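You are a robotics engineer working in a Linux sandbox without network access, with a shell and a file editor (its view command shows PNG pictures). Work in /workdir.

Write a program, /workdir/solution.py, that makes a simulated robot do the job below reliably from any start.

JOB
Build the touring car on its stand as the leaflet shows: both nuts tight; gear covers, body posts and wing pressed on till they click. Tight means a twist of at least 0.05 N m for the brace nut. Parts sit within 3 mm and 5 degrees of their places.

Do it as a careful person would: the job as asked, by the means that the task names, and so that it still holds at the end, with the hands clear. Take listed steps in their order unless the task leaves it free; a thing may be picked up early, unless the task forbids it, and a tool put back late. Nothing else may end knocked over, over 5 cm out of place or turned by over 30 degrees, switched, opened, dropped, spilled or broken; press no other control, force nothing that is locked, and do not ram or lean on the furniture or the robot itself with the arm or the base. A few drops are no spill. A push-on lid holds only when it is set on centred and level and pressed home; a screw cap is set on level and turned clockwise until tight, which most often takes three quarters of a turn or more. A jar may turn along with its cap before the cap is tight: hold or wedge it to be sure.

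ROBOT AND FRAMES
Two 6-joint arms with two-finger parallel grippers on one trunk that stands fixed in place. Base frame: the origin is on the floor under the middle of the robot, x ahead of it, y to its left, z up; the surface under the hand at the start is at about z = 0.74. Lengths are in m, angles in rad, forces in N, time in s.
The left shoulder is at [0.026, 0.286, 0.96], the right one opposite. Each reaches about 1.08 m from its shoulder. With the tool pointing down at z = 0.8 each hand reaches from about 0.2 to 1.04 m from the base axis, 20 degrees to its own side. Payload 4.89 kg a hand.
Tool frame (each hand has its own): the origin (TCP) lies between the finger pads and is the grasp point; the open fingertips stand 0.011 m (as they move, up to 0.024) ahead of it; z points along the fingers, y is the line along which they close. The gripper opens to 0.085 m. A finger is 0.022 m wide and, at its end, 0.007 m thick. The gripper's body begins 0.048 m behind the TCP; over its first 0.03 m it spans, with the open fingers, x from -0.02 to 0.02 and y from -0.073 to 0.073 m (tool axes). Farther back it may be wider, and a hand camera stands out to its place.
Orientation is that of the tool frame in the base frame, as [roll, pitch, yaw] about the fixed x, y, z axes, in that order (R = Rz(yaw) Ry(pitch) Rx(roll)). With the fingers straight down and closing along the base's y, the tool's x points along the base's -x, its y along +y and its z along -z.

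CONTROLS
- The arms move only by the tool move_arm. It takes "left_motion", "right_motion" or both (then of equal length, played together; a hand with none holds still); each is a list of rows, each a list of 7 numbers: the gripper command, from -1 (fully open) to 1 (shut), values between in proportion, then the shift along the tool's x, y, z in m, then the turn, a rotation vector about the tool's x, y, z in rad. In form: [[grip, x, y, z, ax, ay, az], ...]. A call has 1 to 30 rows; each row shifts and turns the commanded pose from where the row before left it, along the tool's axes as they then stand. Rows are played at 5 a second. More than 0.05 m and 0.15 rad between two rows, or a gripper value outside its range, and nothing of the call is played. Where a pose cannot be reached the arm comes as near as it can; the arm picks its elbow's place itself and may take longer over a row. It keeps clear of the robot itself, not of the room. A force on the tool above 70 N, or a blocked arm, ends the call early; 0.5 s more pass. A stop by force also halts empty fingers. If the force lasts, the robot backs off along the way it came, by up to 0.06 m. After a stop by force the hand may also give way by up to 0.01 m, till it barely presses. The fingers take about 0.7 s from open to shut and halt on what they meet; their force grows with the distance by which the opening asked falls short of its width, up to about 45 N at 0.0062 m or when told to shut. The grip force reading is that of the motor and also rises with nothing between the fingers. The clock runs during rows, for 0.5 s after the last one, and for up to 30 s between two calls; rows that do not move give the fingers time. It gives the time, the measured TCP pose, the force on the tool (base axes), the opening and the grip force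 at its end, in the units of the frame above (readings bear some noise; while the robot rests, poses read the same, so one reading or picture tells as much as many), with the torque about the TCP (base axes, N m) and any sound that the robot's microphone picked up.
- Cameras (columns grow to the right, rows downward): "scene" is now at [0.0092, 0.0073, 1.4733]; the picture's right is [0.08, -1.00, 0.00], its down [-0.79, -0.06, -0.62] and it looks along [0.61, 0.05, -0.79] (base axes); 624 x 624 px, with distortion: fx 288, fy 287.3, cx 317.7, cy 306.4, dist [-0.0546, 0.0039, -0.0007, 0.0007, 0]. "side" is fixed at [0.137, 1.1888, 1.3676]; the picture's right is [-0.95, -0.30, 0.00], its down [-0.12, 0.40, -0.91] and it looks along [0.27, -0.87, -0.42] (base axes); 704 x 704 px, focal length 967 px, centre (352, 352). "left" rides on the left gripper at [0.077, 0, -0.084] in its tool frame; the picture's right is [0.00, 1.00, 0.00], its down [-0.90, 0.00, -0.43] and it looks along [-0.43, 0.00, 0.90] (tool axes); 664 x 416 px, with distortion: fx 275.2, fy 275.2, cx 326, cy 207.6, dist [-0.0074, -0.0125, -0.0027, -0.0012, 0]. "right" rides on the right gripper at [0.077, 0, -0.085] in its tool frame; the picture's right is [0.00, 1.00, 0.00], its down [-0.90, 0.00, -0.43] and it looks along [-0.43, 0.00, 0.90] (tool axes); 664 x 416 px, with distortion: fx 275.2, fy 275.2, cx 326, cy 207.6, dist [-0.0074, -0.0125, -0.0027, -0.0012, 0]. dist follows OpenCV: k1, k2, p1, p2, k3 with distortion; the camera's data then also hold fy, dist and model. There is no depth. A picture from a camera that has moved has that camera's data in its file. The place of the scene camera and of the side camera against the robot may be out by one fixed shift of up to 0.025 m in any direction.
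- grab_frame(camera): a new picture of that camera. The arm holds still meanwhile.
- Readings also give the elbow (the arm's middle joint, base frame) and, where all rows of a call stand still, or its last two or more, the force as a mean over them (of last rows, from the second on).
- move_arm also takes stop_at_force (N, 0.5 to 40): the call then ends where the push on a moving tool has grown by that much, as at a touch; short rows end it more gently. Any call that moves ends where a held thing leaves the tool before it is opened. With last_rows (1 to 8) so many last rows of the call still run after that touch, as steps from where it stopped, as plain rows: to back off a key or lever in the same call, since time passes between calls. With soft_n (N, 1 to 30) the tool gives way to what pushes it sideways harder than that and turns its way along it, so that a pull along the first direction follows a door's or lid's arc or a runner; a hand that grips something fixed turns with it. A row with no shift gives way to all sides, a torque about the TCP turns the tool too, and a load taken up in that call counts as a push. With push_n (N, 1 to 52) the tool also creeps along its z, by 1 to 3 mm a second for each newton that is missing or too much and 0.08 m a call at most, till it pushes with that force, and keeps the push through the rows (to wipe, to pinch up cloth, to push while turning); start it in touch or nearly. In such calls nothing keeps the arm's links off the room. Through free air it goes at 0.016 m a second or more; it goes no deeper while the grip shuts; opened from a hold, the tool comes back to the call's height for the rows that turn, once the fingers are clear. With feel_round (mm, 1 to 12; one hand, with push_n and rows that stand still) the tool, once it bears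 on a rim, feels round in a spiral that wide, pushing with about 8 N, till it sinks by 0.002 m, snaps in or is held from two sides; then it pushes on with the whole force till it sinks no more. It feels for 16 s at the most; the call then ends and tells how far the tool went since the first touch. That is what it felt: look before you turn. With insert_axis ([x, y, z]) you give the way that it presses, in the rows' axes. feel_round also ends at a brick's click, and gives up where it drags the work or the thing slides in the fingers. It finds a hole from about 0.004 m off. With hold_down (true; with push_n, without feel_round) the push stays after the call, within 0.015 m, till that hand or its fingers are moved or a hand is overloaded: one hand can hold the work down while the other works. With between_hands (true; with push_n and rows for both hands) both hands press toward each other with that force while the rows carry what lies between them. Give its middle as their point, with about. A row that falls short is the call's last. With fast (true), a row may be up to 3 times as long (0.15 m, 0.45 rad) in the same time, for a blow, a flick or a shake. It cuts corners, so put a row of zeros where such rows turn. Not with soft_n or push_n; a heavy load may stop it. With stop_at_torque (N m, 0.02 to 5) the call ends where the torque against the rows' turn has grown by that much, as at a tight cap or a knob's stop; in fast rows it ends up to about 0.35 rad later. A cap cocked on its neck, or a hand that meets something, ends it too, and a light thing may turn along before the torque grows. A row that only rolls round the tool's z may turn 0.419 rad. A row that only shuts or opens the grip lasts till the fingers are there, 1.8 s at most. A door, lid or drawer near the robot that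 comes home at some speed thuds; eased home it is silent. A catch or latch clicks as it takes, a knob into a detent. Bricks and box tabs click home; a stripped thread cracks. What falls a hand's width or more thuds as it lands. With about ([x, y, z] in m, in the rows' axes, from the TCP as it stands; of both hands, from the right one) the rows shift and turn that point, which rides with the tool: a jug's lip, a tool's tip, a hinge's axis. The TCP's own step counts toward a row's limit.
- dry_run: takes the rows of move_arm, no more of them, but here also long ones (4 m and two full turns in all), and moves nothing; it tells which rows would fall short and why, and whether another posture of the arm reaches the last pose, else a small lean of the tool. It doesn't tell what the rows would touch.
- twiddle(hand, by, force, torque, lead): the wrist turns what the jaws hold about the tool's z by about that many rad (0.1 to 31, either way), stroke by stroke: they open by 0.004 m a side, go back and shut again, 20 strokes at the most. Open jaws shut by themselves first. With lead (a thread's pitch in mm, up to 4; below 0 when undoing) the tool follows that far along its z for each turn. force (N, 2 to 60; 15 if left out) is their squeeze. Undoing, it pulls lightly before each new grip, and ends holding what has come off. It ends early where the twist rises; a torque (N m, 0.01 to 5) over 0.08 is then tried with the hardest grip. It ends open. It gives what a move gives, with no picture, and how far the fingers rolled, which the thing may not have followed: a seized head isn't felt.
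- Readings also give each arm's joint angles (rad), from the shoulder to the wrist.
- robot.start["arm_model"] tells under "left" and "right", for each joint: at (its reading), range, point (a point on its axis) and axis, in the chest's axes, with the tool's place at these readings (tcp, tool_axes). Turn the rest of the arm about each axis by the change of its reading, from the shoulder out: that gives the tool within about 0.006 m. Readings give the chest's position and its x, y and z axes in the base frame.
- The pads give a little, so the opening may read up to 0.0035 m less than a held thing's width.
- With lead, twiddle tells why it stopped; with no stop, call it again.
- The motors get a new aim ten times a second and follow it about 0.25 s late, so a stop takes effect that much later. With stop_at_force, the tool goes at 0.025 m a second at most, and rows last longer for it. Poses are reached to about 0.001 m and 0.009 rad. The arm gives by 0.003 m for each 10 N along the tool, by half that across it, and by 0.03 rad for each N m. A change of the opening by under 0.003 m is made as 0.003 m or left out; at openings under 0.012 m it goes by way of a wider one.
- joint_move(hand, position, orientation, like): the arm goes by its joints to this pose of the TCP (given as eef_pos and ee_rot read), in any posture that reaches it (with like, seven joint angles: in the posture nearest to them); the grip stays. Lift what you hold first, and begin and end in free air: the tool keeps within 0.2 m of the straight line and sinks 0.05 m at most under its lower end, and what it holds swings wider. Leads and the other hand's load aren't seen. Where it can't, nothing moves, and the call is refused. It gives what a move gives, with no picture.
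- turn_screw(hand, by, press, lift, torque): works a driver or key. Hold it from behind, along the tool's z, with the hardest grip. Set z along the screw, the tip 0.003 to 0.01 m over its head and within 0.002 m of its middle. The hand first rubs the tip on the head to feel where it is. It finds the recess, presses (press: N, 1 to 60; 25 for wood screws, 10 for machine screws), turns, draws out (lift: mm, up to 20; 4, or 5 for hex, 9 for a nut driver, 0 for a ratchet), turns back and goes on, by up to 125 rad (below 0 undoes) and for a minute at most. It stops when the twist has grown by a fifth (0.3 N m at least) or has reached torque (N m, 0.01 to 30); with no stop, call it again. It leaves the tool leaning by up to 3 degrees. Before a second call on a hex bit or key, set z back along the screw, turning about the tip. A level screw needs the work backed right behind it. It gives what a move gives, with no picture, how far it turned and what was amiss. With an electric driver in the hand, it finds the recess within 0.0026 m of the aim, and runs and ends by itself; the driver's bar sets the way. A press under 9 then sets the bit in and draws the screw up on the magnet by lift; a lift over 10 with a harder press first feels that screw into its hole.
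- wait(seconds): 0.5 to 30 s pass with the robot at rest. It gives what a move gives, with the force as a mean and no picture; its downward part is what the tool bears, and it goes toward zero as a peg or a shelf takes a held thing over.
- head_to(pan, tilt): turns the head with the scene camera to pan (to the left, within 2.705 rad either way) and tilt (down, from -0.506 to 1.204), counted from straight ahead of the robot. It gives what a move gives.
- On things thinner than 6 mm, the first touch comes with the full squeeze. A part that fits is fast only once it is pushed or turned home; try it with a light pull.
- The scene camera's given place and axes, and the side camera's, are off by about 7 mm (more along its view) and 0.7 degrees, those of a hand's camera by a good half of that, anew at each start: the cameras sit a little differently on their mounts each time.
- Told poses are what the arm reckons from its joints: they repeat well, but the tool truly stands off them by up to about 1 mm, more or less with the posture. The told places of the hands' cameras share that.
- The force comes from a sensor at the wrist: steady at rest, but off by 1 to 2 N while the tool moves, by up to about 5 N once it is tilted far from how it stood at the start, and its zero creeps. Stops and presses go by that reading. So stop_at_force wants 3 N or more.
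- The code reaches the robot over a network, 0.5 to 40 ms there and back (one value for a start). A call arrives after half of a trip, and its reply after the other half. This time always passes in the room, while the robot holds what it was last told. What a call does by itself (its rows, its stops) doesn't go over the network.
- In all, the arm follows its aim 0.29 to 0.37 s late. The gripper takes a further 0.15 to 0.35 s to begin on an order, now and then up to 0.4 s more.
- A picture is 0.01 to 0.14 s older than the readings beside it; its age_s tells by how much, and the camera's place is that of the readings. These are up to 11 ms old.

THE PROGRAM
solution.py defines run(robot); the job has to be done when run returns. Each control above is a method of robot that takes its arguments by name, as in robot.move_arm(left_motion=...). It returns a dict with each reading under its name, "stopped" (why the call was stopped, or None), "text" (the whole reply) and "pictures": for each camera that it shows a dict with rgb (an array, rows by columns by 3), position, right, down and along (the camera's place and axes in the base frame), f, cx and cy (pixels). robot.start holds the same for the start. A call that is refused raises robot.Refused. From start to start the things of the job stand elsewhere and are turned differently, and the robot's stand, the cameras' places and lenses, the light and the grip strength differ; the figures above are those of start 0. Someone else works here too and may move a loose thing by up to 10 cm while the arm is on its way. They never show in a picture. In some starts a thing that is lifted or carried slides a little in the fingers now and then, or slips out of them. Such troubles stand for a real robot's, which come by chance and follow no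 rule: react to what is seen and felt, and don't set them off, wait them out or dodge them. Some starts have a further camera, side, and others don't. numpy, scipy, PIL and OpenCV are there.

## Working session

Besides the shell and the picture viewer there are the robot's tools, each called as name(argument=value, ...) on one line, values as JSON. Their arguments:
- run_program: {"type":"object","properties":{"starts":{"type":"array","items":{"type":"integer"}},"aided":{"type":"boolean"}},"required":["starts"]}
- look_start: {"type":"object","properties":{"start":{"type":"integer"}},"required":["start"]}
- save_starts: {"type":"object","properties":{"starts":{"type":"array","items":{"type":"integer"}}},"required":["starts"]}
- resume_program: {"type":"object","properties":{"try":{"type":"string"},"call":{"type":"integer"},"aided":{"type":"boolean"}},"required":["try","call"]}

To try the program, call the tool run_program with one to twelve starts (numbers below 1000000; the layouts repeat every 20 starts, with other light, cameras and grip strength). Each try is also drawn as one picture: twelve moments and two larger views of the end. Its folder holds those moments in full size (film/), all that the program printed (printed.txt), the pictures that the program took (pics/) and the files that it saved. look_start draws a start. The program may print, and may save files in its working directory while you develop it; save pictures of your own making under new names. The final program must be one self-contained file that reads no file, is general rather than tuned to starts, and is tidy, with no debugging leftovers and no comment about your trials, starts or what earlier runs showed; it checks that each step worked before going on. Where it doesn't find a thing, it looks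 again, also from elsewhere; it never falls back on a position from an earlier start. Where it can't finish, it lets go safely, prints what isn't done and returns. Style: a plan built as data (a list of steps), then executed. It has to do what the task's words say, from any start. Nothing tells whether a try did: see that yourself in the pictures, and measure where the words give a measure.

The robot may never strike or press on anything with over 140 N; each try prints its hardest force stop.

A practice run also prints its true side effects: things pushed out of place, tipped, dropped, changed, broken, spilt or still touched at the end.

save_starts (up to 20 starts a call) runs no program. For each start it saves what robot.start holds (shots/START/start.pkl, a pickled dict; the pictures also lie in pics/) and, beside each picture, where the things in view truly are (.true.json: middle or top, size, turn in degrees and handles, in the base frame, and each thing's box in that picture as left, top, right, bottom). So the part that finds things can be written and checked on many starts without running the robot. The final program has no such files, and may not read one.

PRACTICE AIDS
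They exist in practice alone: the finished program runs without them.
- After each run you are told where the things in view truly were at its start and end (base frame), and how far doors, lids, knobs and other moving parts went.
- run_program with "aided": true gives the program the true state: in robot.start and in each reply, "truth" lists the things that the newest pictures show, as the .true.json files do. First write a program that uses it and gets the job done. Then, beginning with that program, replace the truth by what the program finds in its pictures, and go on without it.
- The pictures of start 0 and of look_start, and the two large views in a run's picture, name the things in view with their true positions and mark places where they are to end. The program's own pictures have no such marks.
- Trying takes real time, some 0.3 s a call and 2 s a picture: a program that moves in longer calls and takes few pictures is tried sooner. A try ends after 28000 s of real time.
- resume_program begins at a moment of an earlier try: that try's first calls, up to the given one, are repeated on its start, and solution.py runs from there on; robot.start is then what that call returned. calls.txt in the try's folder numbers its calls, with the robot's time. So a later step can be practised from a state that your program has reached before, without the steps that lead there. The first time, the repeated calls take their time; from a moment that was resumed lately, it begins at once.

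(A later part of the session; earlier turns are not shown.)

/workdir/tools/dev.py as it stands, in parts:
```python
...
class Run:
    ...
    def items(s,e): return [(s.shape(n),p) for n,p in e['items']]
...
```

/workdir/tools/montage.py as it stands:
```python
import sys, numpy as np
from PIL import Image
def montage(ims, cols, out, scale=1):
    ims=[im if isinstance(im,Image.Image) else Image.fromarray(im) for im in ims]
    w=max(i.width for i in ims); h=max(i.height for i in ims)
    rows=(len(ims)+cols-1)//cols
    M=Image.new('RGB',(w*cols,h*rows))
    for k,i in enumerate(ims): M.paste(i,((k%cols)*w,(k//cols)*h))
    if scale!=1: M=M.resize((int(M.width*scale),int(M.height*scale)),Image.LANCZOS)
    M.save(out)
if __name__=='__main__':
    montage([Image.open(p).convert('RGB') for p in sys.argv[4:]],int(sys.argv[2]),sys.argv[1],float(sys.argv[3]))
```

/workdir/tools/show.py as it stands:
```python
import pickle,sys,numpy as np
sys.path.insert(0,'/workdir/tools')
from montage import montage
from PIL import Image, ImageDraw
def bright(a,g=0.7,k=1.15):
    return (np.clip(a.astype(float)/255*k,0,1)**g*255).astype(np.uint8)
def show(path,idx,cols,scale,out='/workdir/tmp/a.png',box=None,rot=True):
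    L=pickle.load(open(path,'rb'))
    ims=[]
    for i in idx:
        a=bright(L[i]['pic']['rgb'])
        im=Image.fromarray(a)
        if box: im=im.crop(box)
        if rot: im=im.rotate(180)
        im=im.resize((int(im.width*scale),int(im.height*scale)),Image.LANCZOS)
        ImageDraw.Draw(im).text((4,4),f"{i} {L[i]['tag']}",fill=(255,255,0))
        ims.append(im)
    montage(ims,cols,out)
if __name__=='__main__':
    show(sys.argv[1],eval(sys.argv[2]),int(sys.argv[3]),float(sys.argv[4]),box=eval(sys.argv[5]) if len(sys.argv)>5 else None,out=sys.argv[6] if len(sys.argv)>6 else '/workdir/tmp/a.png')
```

```bash
cd /workdir && cat tools/ov.py tools/dev.py | head -90; for s in 100 102 106 107 109 112 113 116 119; do echo == $s; grep -n "down \|felt\|feel\|seated\|!!\|press\|touch" runs/016_start$s/notes.txt | cut -c1-170 | tail -n +1 | awk 'NR<=0' ; done; OMP_NUM_THREADS=1 python tools/ov.py 016_start101 3 160 418:0,1 422:0,1,2 428:0,1,2
```

```text
# ov.py run scale box call[:items]...
import sys; sys.path.insert(0,'/workdir/tools')
from dev import *
loadsrc(*ALL)
R=Run(sys.argv[1]); sc=float(sys.argv[2]); bx=float(sys.argv[3]) or None; ims=[]
for a in sys.argv[4:]:
    c,_,it=a.partition(':'); e=[e for e in R.log if e['call']==int(c)][-1]; items=R.items(e)
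    items=[items[int(k)] for k in it.split(',') if k!='n'] if it else items[:1]
    for v in R.views(e)[:6]: ims.append(overlay(v,items,sc,bx,text=f"{c} {e['tag']} {v.hand.side}"))
n=max(1,int(1400//ims[0].width)); W,H=ims[0].size; out=Image.new('RGB',(W*min(n,len(ims)),H*-(-len(ims)//n)))
for k,im in enumerate(ims): out.paste(im,(k%n*W,k//n*H))
out.save('/workdir/tmp/a.png')
import sys,pickle,time
sys.path.insert(0,'/workdir/tools')
import numpy as np
from PIL import Image, ImageDraw
from montage import montage
from show import bright
np.set_printoptions(precision=2,suppress=True,linewidth=170)
G={}
def loadsrc(*names):
    global G
    G=sys._getframe(1).f_globals
    for n in names: exec(compile(open(f'/workdir/src/{n}.py').read(),n,'exec'),G)
def overlay(view,items,scale=3,box=None,rot=True,col=(0,255,255),text=None):
    g=G
    im=Image.fromarray(bright(np.where(view.clear[...,None],view.rgb,view.rgb//2+np.array([40,0,0],np.uint8)))); im=im.resize((int(im.width*scale),int(im.height*scale)),Image.BICUBIC); d=ImageDraw.Draw(im); allp=[]
    for shape,pose in items:
        local=g['inverse'](view.pose)@pose
        idx=shape.edges_seen(g['inverse'](local)[:3,3]); px=view.project(g['moved'](local,shape.points[idx])); allp.append(px)
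        for u,v in (px+0.5)*scale: d.point([u,v],fill=col) if scale<2.5 else d.rectangle([u-0.7,v-0.7,u+0.2,v+0.2],fill=col)
    if isinstance(box,(int,float)):
        p=allp[0]; c=(p.min(0)+p.max(0))/2; box=(c[0]-box,c[1]-box*.8,c[0]+box,c[1]+box*.8)
    if box is not None: im=im.crop([int(b*scale) for b in box])
    im=im.rotate(180) if rot else im
    if text: ImageDraw.Draw(im).text((3,3),text,fill=(255,255,0))
    return im
NAMES={'battery brace':'brace','body post':'post','brace nut':'nut','drive battery':'battery','drive motor':'motor','drive shaft':'shaft','foam bumper':'bumper','gear cover':'cover','receiver':'receiver','speed control':'control','steering servo':'servo','top deck':'deck','wheel axle':'axle'}
def load(k,mounts=None):
    D=pickle.load(open(f'/workdir/data/s{k}.pkl','rb'))
    class R: start=D['start']
    hands={s:G['Hand'](R,s) for s in('left','right')}
    for s,h in hands.items():
        h.calibrated=False
        if mounts is not None: h.mount=mounts[k][s]; h.calibrated=True
    V=[]
    for r in D['log']:
        v=G['View'](r['pic'],hands[r['cam']]); v.tag=r['tag']; V.append(v)
    car=G['pose_of'](D['C'],G['turn'](G['Z'],-np.pi/2))
    if mounts is not None:
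      for h in hands.values():
        g=np.array([(x,y,0) for x in range(-345,345,8) for y in range(-240,90,8)],float); c=[]
        for v in V:
            if v.hand is h: px=v.pixels(G['moved'](car,g)); px=np.rint(px[v.shows(px)]).astype(int); c.append(v.rgb[px[:,1],px[:,0]])
        c=np.vstack(c).astype(float); c=c[c[:,1]>np.percentile(c[:,1],40)]; t=np.median(c/c[:,1:2],axis=0)
        h.mat_colour=(t*np.percentile(c[:,1],30)).astype(np.float32)
    return D,hands,V
def plane_offsets(shape,obs,reach=1.5,least=60,thr=0.0):
    g=G; n=len(shape.planes); ys=[];ws=[]
    import scipy.sparse as sp
    I=[];J=[];V=[];k=0
    for pose,v,others in obs:
        idx=g['edges_in_view'](shape,pose,v,others)
        if not len(idx): continue
        A,w,s=g['edge_rows'](shape,pose,v,idx,reach)
        ok=shape.owner[idx]>=0; A,w,s,idx=A[ok],w[ok],s[ok],idx[ok]
        M=np.stack([shape.normals_a[idx],shape.normals_b[idx],shape.tangents[idx]],1)
        c=np.einsum('ni,nij->nj',A[:,:3],np.linalg.inv(M))[:,:2]
        for q in range(2): I.append(k+np.arange(len(idx))); J.append(shape.plane_ids[idx,q]); V.append(c[:,q])
        k+=len(idx); ys.append(w); ws.append(s*s/(s*s+100))
    A=sp.csr_matrix((np.concatenate(V),(np.concatenate(I),np.concatenate(J))),shape=(k,n)); y=np.concatenate(ys); w0=np.concatenate(ws)
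    fp=list(shape.first_plane)+[n]; B=[];lab=[]
    for si in range(len(shape.solids)):
        N=shape.planes[fp[si]:fp[si+1],:3]
        if len(N)>16:
            ax=[a for a in range(3) if len(np.unique(shape.solids[si].corners[:,a].round(3)))<7][0]
            side=np.abs(N[:,ax])<0.99
            cols=[(f'c{"xyz"[a]}',N[:,a]*side) for a in range(3) if a!=ax]+[('dia',side*0.5),('lo',-1.0*(N[:,ax]<-.99)),('hi',1.0*(N[:,ax]>.99))]
        else:
            cols=[]
            for q,nn in enumerate(N):
                a=np.abs(nn).argmax(); e=np.zeros(len(N))
                if abs(nn[a])>.999: e[q]=np.sign(nn[a]); cols.append((f'{"xyz"[a]}={-shape.planes[fp[si]+q,3]*np.sign(nn[a]):.1f}',e))
                else: e[q]=1; cols.append((f'n{nn.round(1).tolist()}'.replace(' ',''),e))
            cols.sort(key=lambda c:c[0])
        for l,e in cols:
            b=np.zeros(n); b[fp[si]:fp[si+1]]=e; B.append(b); lab.append((si,l))
    A=A@sp.csr_matrix(np.array(B).T); x=np.zeros(A.shape[1])
    for it in range(6):
        w=w0/(1+((y-A@x)/0.7)**2)**2; H=(A.T@sp.diags(w)@A).toarray(); x=np.linalg.solve(H+20*np.eye(len(x)),A.T@(w*y))
== 100
== 102
== 106
== 107
== 109
== 112
== 113
== 116
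== 119
```

View /workdir/tmp/a.png

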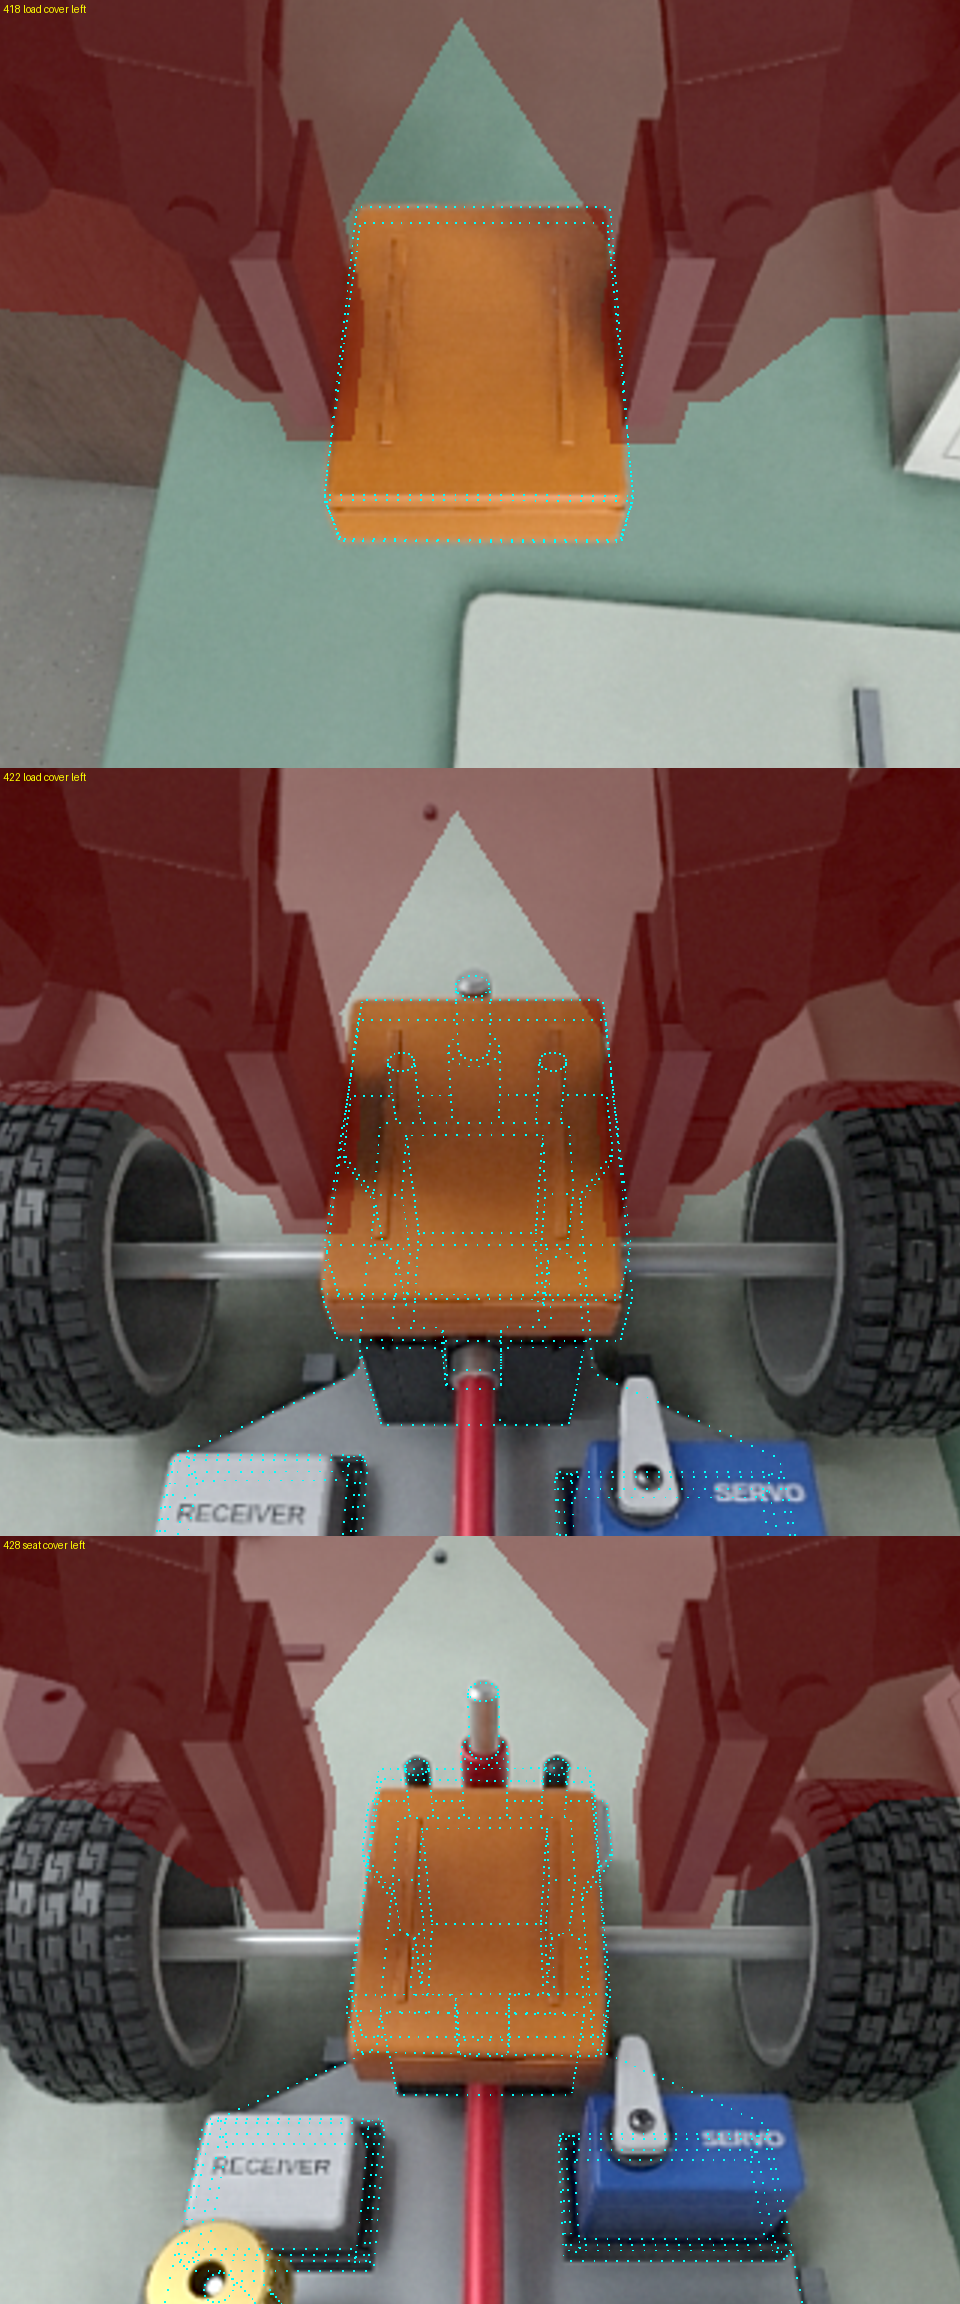

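```bash
cd /workdir && cat > tmp/st1.py <<'E'
import re,sys,glob,collections
runs=sorted(glob.glob(f'runs/{sys.argv[1]}_start*'))
by=collections.defaultdict(list)
for r in runs:
    step=None; cur=[]
    for l in open(r+'/notes.txt'):
        m=re.match(r'\s*(\d+)\s+(\d+) (.*)',l)
        if not m: continue
        c,t,s=m.groups()
        if re.match(r'(fit|screw on|press) the',s): step=s; continue
        s=s.strip()
        if s.startswith('move'): side=s.split()[1][0]; mv=s.split('tip')[1].split(' pull')[0]
        if s.startswith('down'):
            by[step].append(f"{r[-3:]} {c:>4} {side} {mv:32s} down {s.split()[1]:>6} xy{s.split(']')[1]}]")
        elif s.startswith('feel'): by[step][-1]+=' | FEEL '+s.split(']')[0].split('[')[1]
        elif s.startswith('felt'): by[step][-1]+=' h '+s.split()[1]+' rot'+s.split(']')[0].split('off')[1]+']'
        elif s.startswith('seated'): by[step][-1]+=' | '+s
for k,v in by.items():
    if len(sys.argv)>2 and not any(w in k for w in sys.argv[2:]): continue
    print(k)
    for x in v: print('  ',x)
E
python tmp/st1.py 016
```

```text
fit the battery at (14, -35, 22)
   100   78 l [0.0 0.0 10.0] lean 4/0          down   3.00 xy [-0.4 -0.6] | FEEL -1.6 0.0 -2.4 h 0.61 rot [-0.5 0.1 -0.0] | seated [0.3 -0.5 -0.0] 0.43 0.74 0.88
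   101   92 l [0.0 0.0 10.0] lean 0/0          down  -0.49 xy [0.3 -0.1] | seated [0.1 -0.3 -0.2] 0.42 0.80 0.89
   102   76 l [0.0 0.0 10.0] lean 4/0          down   3.51 xy [-0.5 -0.4] | FEEL -1.5 0.1 -3.4 h 0.12 rot [0.8 0.1 -0.1] | seated [-0.4 -0.6 0.1] 0.69 0.59 0.88
   106   76 l [0.0 0.0 10.0] lean 0/0          down  -0.59 xy [-0.3 0.1] | seated [-0.2 -0.3 -0.1] 0.35 0.75 0.88
   107   79 r [0.0 0.0 10.0] lean 1/0          down   2.52 xy [-0.3 -0.5] | FEEL 0.2 -2.2 -4.9 h -2.36 rot [-0.5 -1.0 -1.1] | seated [-0.3 -0.1 -0.1] 0.30 0.66 0.90
   109   98 l [0.0 0.0 10.0] lean 1/0          down  -1.52 xy [0.5 0.3] | seated [-0.3 0.2 -0.3] 0.27 0.69 0.87
   112   76 l [0.0 0.0 10.0] lean 0/0          down  -0.83 xy [0.5 -0.1] | seated [-0.2 0.3 -0.1] 0.32 0.73 0.87
   113  150 r [0.0 10.8 14.8] lean 45/45       down   3.75 xy [0.2 -0.8] | FEEL -2.0 -1.0 -2.5 h 1.46 rot [0.7 0.8 0.4] | seated [0.2 -0.4 -0.5] 0.78 0.51 0.94
   116   74 l [0.0 0.0 10.0] lean 0/0          down  -0.54 xy [0.0 -0.2] | seated [-0.0 -0.4 0.1] 0.50 0.46 0.86
   119   74 l [0.0 0.0 10.0] lean 0/0          down  -0.66 xy [0.0 0.2] | seated [-0.0 0.2 -0.2] 0.52 0.64 0.86
fit the brace at (14, -35, 41)
   100  105 l [-4.0 0.0 5.0] lean 11/0         down   0.15 xy [-0.0 0.1] | seated [-0.1 -0.0 0.2] 0.32 0.62 0.80
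   101  119 r [0.0 0.0 8.5] lean 35/0          down   0.04 xy [-0.2 0.3] | seated [0.1 0.2 0.1] 0.27 0.64 0.80
   102  104 l [0.0 0.0 5.0] lean 0/0           down  -0.14 xy [0.2 0.1] | seated [-0.3 0.3 0.0] 0.39 0.65 0.78
   106  103 l [0.0 0.0 5.0] lean 0/0           down  -0.12 xy [0.2 0.7] | seated [0.2 -0.5 0.1] 0.29 0.60 0.80
   107  112 r [-14.0 0.0 5.0] lean 0/0         down   0.50 xy [-0.1 -0.0] | seated [-0.1 -0.1 0.2] 0.50 0.62 0.82
   109  139 l [0.0 0.0 5.0] lean 3/0           down   1.34 xy [-0.3 -0.2] | FEEL -1.7 -0.3 -0.2 h 1.14 rot [-1.1 0.4 -0.1] | seated [0.1 -0.8 0.1] 0.32 0.70 0.82
   112  103 l [0.0 0.0 5.0] lean 3/0           down   5.92 xy [-0.1 0.4] | FEEL 0.6 0.8 -7.0 h -1.08 rot [-0.2 -0.3 -0.2] | seated [-0.2 0.5 0.1] 0.36 0.60 0.77
   113  179 l [0.0 0.0 5.0] lean 0/0           down   0.97 xy [0.3 0.2] | FEEL 0.7 3.5 0.0 h 0.97 rot [-0.5 -0.4 -0.9] | seated [-0.3 0.0 0.1] 0.46 0.62 0.79
   116  103 r [0.0 0.0 5.0] lean 9/0           down   2.01 xy [-0.2 0.6] | FEEL -0.3 -2.8 -0.9 h 1.12 rot [-0.0 0.6 0.0] | seated [1.0 0.2 0.2] 0.38 0.68 0.78
   119   99 r [0.0 0.0 5.0] lean 0/0           down  -0.34 xy [-0.1 -0.1] | seated [-0.2 -0.1 0.0] 0.37 0.72 0.81
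screw on the nut at (-32, -35, 45)
   100  191 l [0.0 0.0 4.0] lean 0/0           down   3.30 xy [-0.1 0.3] | FEEL -2.5 -1.2 -6.5 h -3.14 rot [0.6 -0.1 -0.5] | seated [0.7 -0.6 0.0] 0.08 0.52 0.47
   101  149 l [0.0 0.0 4.0] lean 0/0           down  -2.81 xy [0.2 0.2] | seated [-0.6 0.0 0.0] 0.11 0.63 0.66
   106  131 r [0.0 0.0 6.0] lean 22/0          down  -0.40 xy [0.4 -0.1] | seated [-0.4 -0.7 -0.0] 0.14 0.49 0.61
   107  142 l [0.0 0.0 4.0] lean 0/0           down  -2.27 xy [-0.5 0.3] | seated [-0.7 -0.1 0.0] 0.15 0.58 0.61
   112  131 l [0.0 0.0 4.0] lean 0/0           down  -2.20 xy [0.4 -0.6] | seated [-0.6 -0.5 -0.0] 0.18 0.59 0.67
   116  132 l [0.0 0.0 4.0] lean 0/0           down  -3.48 xy [0.1 -0.6] | seated [-0.3 0.2 0.0] 0.11 0.48 0.71
   119  154 l [0.0 0.0 4.0] lean 0/0           down  -0.12 xy [0.1 -0.1] | seated [-0.7 -0.3 -0.0] 0.08 0.42 0.68
screw on the nut at (60, -35, 45)
   101  180 r [0.0 0.0 4.0] lean 0/0           down  -2.93 xy [0.3 0.2] | seated [-0.1 -1.0 -0.0] 0.02 0.61 0.70
   107  172 r [0.0 0.0 4.0] lean 0/0           down  -2.95 xy [0.2 0.2] | seated [-0.2 -1.0 -0.0] 0.22 0.59 0.71
   112  162 r [0.0 0.0 4.0] lean 0/0           down   0.39 xy [-0.0 -0.2] | seated [-0.2 -0.9 -0.0] 0.09 0.58 0.69
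   116  179 r [0.0 0.0 4.0] lean 0/0           down  -2.74 xy [-0.0 -0.2] | seated [-0.2 -0.6 0.0] 0.13 0.53 0.71
   119  186 r [0.0 0.0 4.0] lean 0/0           down  -2.68 xy [0.4 0.0] | seated [0.0 -0.8 0.0] 0.08 0.60 0.71
fit the control at (-16.5, 33, 22)
   101  207 r [0.0 0.0 9.0] lean 0/0           down   4.09 xy [-0.3 0.1] | FEEL -0.9 2.6 -4.5 h -0.40 rot [-0.1 1.1 -3.4] | seated [-0.5 0.1 0.3] 2.02 0.52 0.82
   107  200 r [0.0 4.0 13.0] lean 0/0          down  -0.42 xy [-0.5 0.5] | seated [-0.1 -0.4 -0.3] 0.69 0.58 0.93
   112  191 l [0.0 0.0 9.0] lean 0/0           down   3.37 xy [-0.1 0.4] | FEEL -1.8 1.3 -4.5 h -1.14 rot [0.2 -0.8 -0.4] | seated [-0.1 -0.3 0.3] 0.60 0.58 0.82
   116  210 r [0.0 0.0 9.0] lean 2/0           down  -0.17 xy [-0.8 0.3] | seated [0.1 -0.2 0.3] 0.24 0.51 0.84
   119  215 l [0.0 0.0 9.0] lean 0/0           down   4.13 xy [-0.2 0.5] | FEEL 0.4 0.6 -4.4 h -0.28 rot [-0.7 -0.9 -1.2] | seated [0.1 -0.2 0.1] 0.51 0.39 0.89
fit the servo at (-55.3, 33, 22)
   101  264 r [-0.1 0.0 11.0] lean 1/0         down   0.09 xy [0.2 0.0] | seated [0.0 0.3 -0.0] 1.60 0.40 0.79
   107  227 r [-0.1 0.0 11.0] lean 1/0         down   0.11 xy [-0.4 0.2] | seated [-0.3 0.7 0.0] 1.51 0.37 0.77
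   112  223 l [-0.1 0.0 15.0] lean 0/0         down   0.09 xy [0.3 -0.1] | seated [-0.1 0.6 -0.1] 2.65 0.38 0.81
   116  238 r [-0.1 0.0 11.0] lean 2/0         down   0.40 xy [-0.3 0.1] | seated [-0.4 -0.1 -0.0] 2.11 0.39 0.80
   119  243 l [0.0 7.6 18.0] lean 2/0          down  -0.32 xy [-0.7 -0.2] | seated [0.0 0.5 0.1] 0.57 0.38 0.87
fit the receiver at (-56, -35, 22)
   101  290 r [4.0 0.0 9.0] lean 0/0           down  -1.60 xy [-0.2 -0.2] | seated [0.7 0.0 -0.1] 0.28 0.70 0.63
   107  251 r [0.0 0.0 9.0] lean 0/0           down  -1.02 xy [0.3 0.5] | seated [0.5 0.2 0.0] 0.36 0.63 0.66
   112  251 l [-2.0 0.0 11.0] lean 0/0         down  -1.41 xy [0.1 -0.5] | seated [0.8 0.1 -0.1] 0.22 0.73 0.65
   116  263 r [4.0 0.0 9.0] lean 0/0           down  -0.56 xy [0.1 0.0] | seated [0.1 -0.5 -0.0] 0.19 0.70 0.63
   119  296 l [0.0 0.0 9.0] lean 0/0           down   2.48 xy [-0.2 -0.1] | FEEL -2.4 0.2 -3.9 h -1.42 rot [0.6 0.1 -1.2] | seated [0.8 -0.8 0.0] 0.13 0.57 0.64
fit the motor at (30, 27.1, 41.6)
   101  316 r [5.0 2.0 1.0] lean 0/0           down  -0.95 xy [-0.1 0.0] | seated [0.2 -0.6 -0.4] 0.90 0.35 0.70
   107  278 r [5.0 2.0 1.0] lean 0/0           down  -0.91 xy [-0.7 0.8] | seated [0.5 0.2 -0.2] 0.34 0.44 0.73
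   112  279 r [5.0 2.0 1.0] lean 0/0           down   2.47 xy [0.1 0.9] | FEEL 1.6 -3.9 -3.3 h -0.74 rot [-1.0 -0.2 -0.1] | seated [1.3 -0.7 -0.2] 0.30 0.47 0.72
   116  289 r [5.0 2.0 1.0] lean 0/0           down  -0.36 xy [0.2 -0.1] | seated [0.0 -0.8 -0.2] 0.31 0.50 0.72
   119  324 r [5.0 2.0 1.0] lean 0/0           down  -0.78 xy [0.4 0.2] | seated [0.1 0.1 -0.1] 0.77 0.45 0.70
fit the axle at (-100, 0, 41.6)
   101  343 l [0.0 -39.0 -8.0] lean 0/0        down  -0.18 xy [0.3 0.4] | seated [0.3 -0.1 0.1] 0.79 0.40 0.63
   107  304 l [0.0 -31.0 -8.0] lean 0/0        down  -0.13 xy [0.2 -0.3] | seated [-0.3 0.0 0.4] 0.94 0.40 0.54
   112  333 l [0.0 -39.0 -8.0] lean 0/0        down  -0.68 xy [0.3 0.2] | seated [0.4 -0.2 0.1] 0.63 0.37 0.63
   116  316 l [0.0 -39.0 -8.0] lean 0/0        down  -0.49 xy [-0.1 -0.2] | seated [-0.2 -0.3 -0.4] 2.03 0.27 0.64
   119  352 l [0.0 -39.0 -8.0] lean 0/0        down  -1.66 xy [0.2 0.1] | seated [0.4 0.4 -1.0] 1.29 0.28 0.65
fit the axle at (100, 0, 41.6)
   101  370 r [0.0 -31.0 -8.0] lean 0/0        down  -0.51 xy [0.4 0.7] | seated [0.4 0.4 0.1] 0.18 0.38 0.63
   107  332 r [0.0 -31.0 -8.0] lean 0/0        down  -2.10 xy [-0.2 0.4] | seated [0.5 -0.7 0.6] 0.42 0.35 0.62
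   112  361 r [0.0 -31.0 -8.0] lean 0/0        down   2.23 xy [-0.2 -0.9] | FEEL 2.8 0.6 -2.4 h 0.05 rot [-0.1 0.5 -2.5] | seated [0.3 -0.0 0.3] 0.67 0.34 0.65
   116  344 r [0.0 31.0 -8.0] lean 0/0         down  -0.21 xy [0.3 0.5] | seated [0.4 -0.2 0.8] 0.91 0.34 0.62
   119  380 r [0.0 -31.0 -8.0] lean 0/0        down  -0.33 xy [0.0 0.2] | seated [0.3 0.2 -0.4] 1.13 0.38 0.66
fit the shaft at (0, 0, 41.5)
   101  396 r [-6.7 0.0 -6.0] lean 0/0         down   0.20 xy [-0.0 0.2] | seated [0.3 0.5 0.0] 0.21 0.46 0.82
   107  359 r [-6.7 0.0 -6.0] lean 0/0         down   0.79 xy [-0.6 0.0] | seated [-0.3 0.4 -0.2] 0.40 0.39 0.83
   112  419 l [-8.9 0.0 -3.3] lean 10/15       down   8.20 xy [-0.0 0.4] | FEEL -1.2 0.2 -8.2 h 0.02 rot [-1.0 0.1 0.1] | seated [-0.5 -0.2 -0.1] 0.06 0.64 0.75
   116  371 r [-6.7 0.0 -6.0] lean 0/0         down   5.35 xy [0.2 0.3] | FEEL -1.4 -0.3 -4.7 h 0.63 rot [0.9 -0.4 -0.4] | seated [0.6 0.4 -0.0] 0.77 0.47 0.79
   119  407 r [-6.7 0.0 -6.0] lean 0/0         down   1.16 xy [-0.6 0.0] | FEEL -0.8 -1.5 -0.6 h 0.53 rot [0.4 -0.6 -0.5] | seated [0.5 -0.0 -0.1] 0.62 0.53 0.79
fit the cover at (-100, 0, 46.75)
   101  424 l [0.0 0.0 3.5] lean 9/0           down   0.88 xy [-0.5 0.2] | FEEL 0.6 -2.4 -1.4 h -0.51 rot [0.0 -0.2 1.4] | seated [3.1 0.0 -0.3] 1.30 0.37 0.62
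   107  390 l [0.0 0.0 3.5] lean 0/0           down   1.47 xy [-0.4 0.1] | FEEL -3.2 1.0 -3.6 h -2.11 rot [0.7 -0.8 -2.2] | seated [0.0 -0.1 -0.5] 1.05 0.51 0.79
   112  446 l [0.0 0.0 3.5] lean 0/0           down  -0.51 xy [-0.3 -0.2] | seated [-0.2 0.3 -0.5] 1.09 0.49 0.71
   116  399 l [0.0 0.0 3.5] lean 12/0          down  -0.23 xy [0.1 0.3] | seated [-0.3 0.4 0.0] 0.92 0.50 0.73
   119  436 l [0.0 0.0 5.5] lean 20/0          down   1.68 xy [-0.1 -0.0] | FEEL 0.1 1.6 -3.5 h -1.82 rot [-0.2 0.4 -0.8] | seated [-0.0 0.1 -0.5] 0.97 0.44 0.71
fit the cover at (100, 0, 46.75)
   107  419 r [0.0 0.0 0.5] lean 13/0          down  -0.71 xy [-0.0 -0.5] | seated [0.0 -0.1 -0.4] 1.11 0.44 0.72
   112  477 r [0.0 0.0 5.5] lean 15/0          down   1.08 xy [0.1 -0.1] | FEEL -0.1 -0.7 -2.9 h -1.82 rot [-0.1 -0.2 1.1] | seated [-0.2 0.7 -0.5] 0.61 0.42 0.69
   116  428 r [0.0 0.0 0.5] lean 9/0           down   0.47 xy [0.2 0.5] | seated [-0.3 0.3 -0.7] 0.75 0.54 0.68
   119  467 r [0.0 0.0 3.5] lean 8/0           down   1.73 xy [-0.0 -0.1] | FEEL -1.7 -1.2 -3.7 h -1.95 rot [1.0 0.3 1.2] | seated [-0.2 0.4 -0.5] 0.93 0.44 0.67
fit the deck at (0, 0, 61.5)
   107  462 r [0.0 0.0 4.0] lean 0/0           down   2.33 xy [0.2 0.1] | FEEL 0.2 0.3 -0.4 h 1.94 rot [0.5 -0.2 0.1] | seated [1.4 0.2 0.2] 0.27 0.40 0.74
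   112  524 r [0.0 0.0 4.0] lean 0/0           down   1.64 xy [0.1 -0.3] | FEEL 0.9 1.1 -0.2 h 1.43 rot [0.7 -0.7 -1.9] | seated [0.8 -0.1 0.1] 0.25 0.52 0.70
   116  471 r [0.0 0.0 4.0] lean 0/0           down   10.6 xy [0.3 0.0] | FEEL 0.1 1.3 -9.3 h 1.29 rot [0.3 0.0 -0.1] | seated [0.6 -0.2 0.2] 0.22 0.62 0.71
   119  516 l [0.0 0.0 4.0] lean 0/0           down   11.9 xy [-0.5 -0.0] | FEEL 0.4 1.6 -9.3 h 2.56 rot [-0.1 0.3 -0.0]
   119  521 l [0.0 0.0 4.0] lean 0/0           down   0.53 xy [-0.4 0.4] | seated [1.2 0.1 0.2] 0.26 0.41 0.62
fit the post at (-131, 0, 64.5)
   107  544 l [0.0 0.0 7.0] lean 0/0           down   1.13 xy [0.3 -0.3] | FEEL -0.6 1.2 0.1 h 1.23 rot [0.6 0.4 -0.0] | seated [-1.0 0.1 0.1] 0.13 0.60 0.69
fit the post at (131, 0, 64.5)
   107  632 r [0.0 0.0 3.0] lean 0/0           down   7.15 xy [0.6 0.7] | FEEL -0.1 -0.2 -7.3 h -0.15 rot [0.3 0.2 -0.2] | seated [0.6 0.4 0.1] 0.12 0.47 0.59
fit the wing at (152, 0, 51)
   107  679 r [6.0 22.0 22.0] lean 0/0         down   0.25 xy [-0.4 -0.2] | seated [-0.8 -0.1 -0.1] 0.67 0.62 0.94
fit the bumper at (-151.5, 0, 22)
   107  730 l [-1.5 -30.0 7.0] lean 0/0        down  -3.31 xy [-0.2 -0.2] | seated [1.3 -0.7 0.1] 1.40 0.23 0.76
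```

```bash
cd /workdir && grep cpu runs/016*/notes.txt; OMP_NUM_THREADS=1 python tools/ov.py 016_start101 2.2 150 437:0,1 519:0,1 533:0,1
```

```text
runs/016_start100/notes.txt: 201   427 cpu 44.0 real 588.5
runs/016_start100/notes.txt: 211   450 cpu 44.2 real 610.9
runs/016_start101/notes.txt: 787  1946 cpu 186.0 real 2777.6
runs/016_start101/notes.txt: 797  1974 cpu 186.2 real 2804.4
runs/016_start102/notes.txt: 130   265 cpu 37.3 real 365.5
runs/016_start102/notes.txt: 132   273 cpu 37.3 real 371.4
runs/016_start106/notes.txt: 138   472 cpu 39.0 real 709.1
runs/016_start106/notes.txt: 148   499 cpu 39.1 real 738.9
runs/016_start107/notes.txt: 733  1716 cpu 101.3 real 2676.7
runs/016_start107/notes.txt: 744  1743 cpu 101.5 real 2706.8
runs/016_start109/notes.txt: 281   536 cpu 58.4 real 663.8
runs/016_start109/notes.txt: 291   559 cpu 58.5 real 686.4
runs/016_start112/notes.txt: 548  1466 cpu 94.8 real 2397.6
runs/016_start112/notes.txt: 552  1473 cpu 94.9 real 2404.1
runs/016_start113/notes.txt: 264   530 cpu 58.6 real 657.6
runs/016_start113/notes.txt: 273   553 cpu 58.7 real 678.8
runs/016_start116/notes.txt: 535  1388 cpu 77.5 real 2238.3
runs/016_start116/notes.txt: 541  1401 cpu 77.7 real 2264.6
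runs/016_start119/notes.txt: 677  1710 cpu 101.5 real 2700.2
runs/016_start119/notes.txt: 688  1741 cpu 101.8 real 2740.1
```

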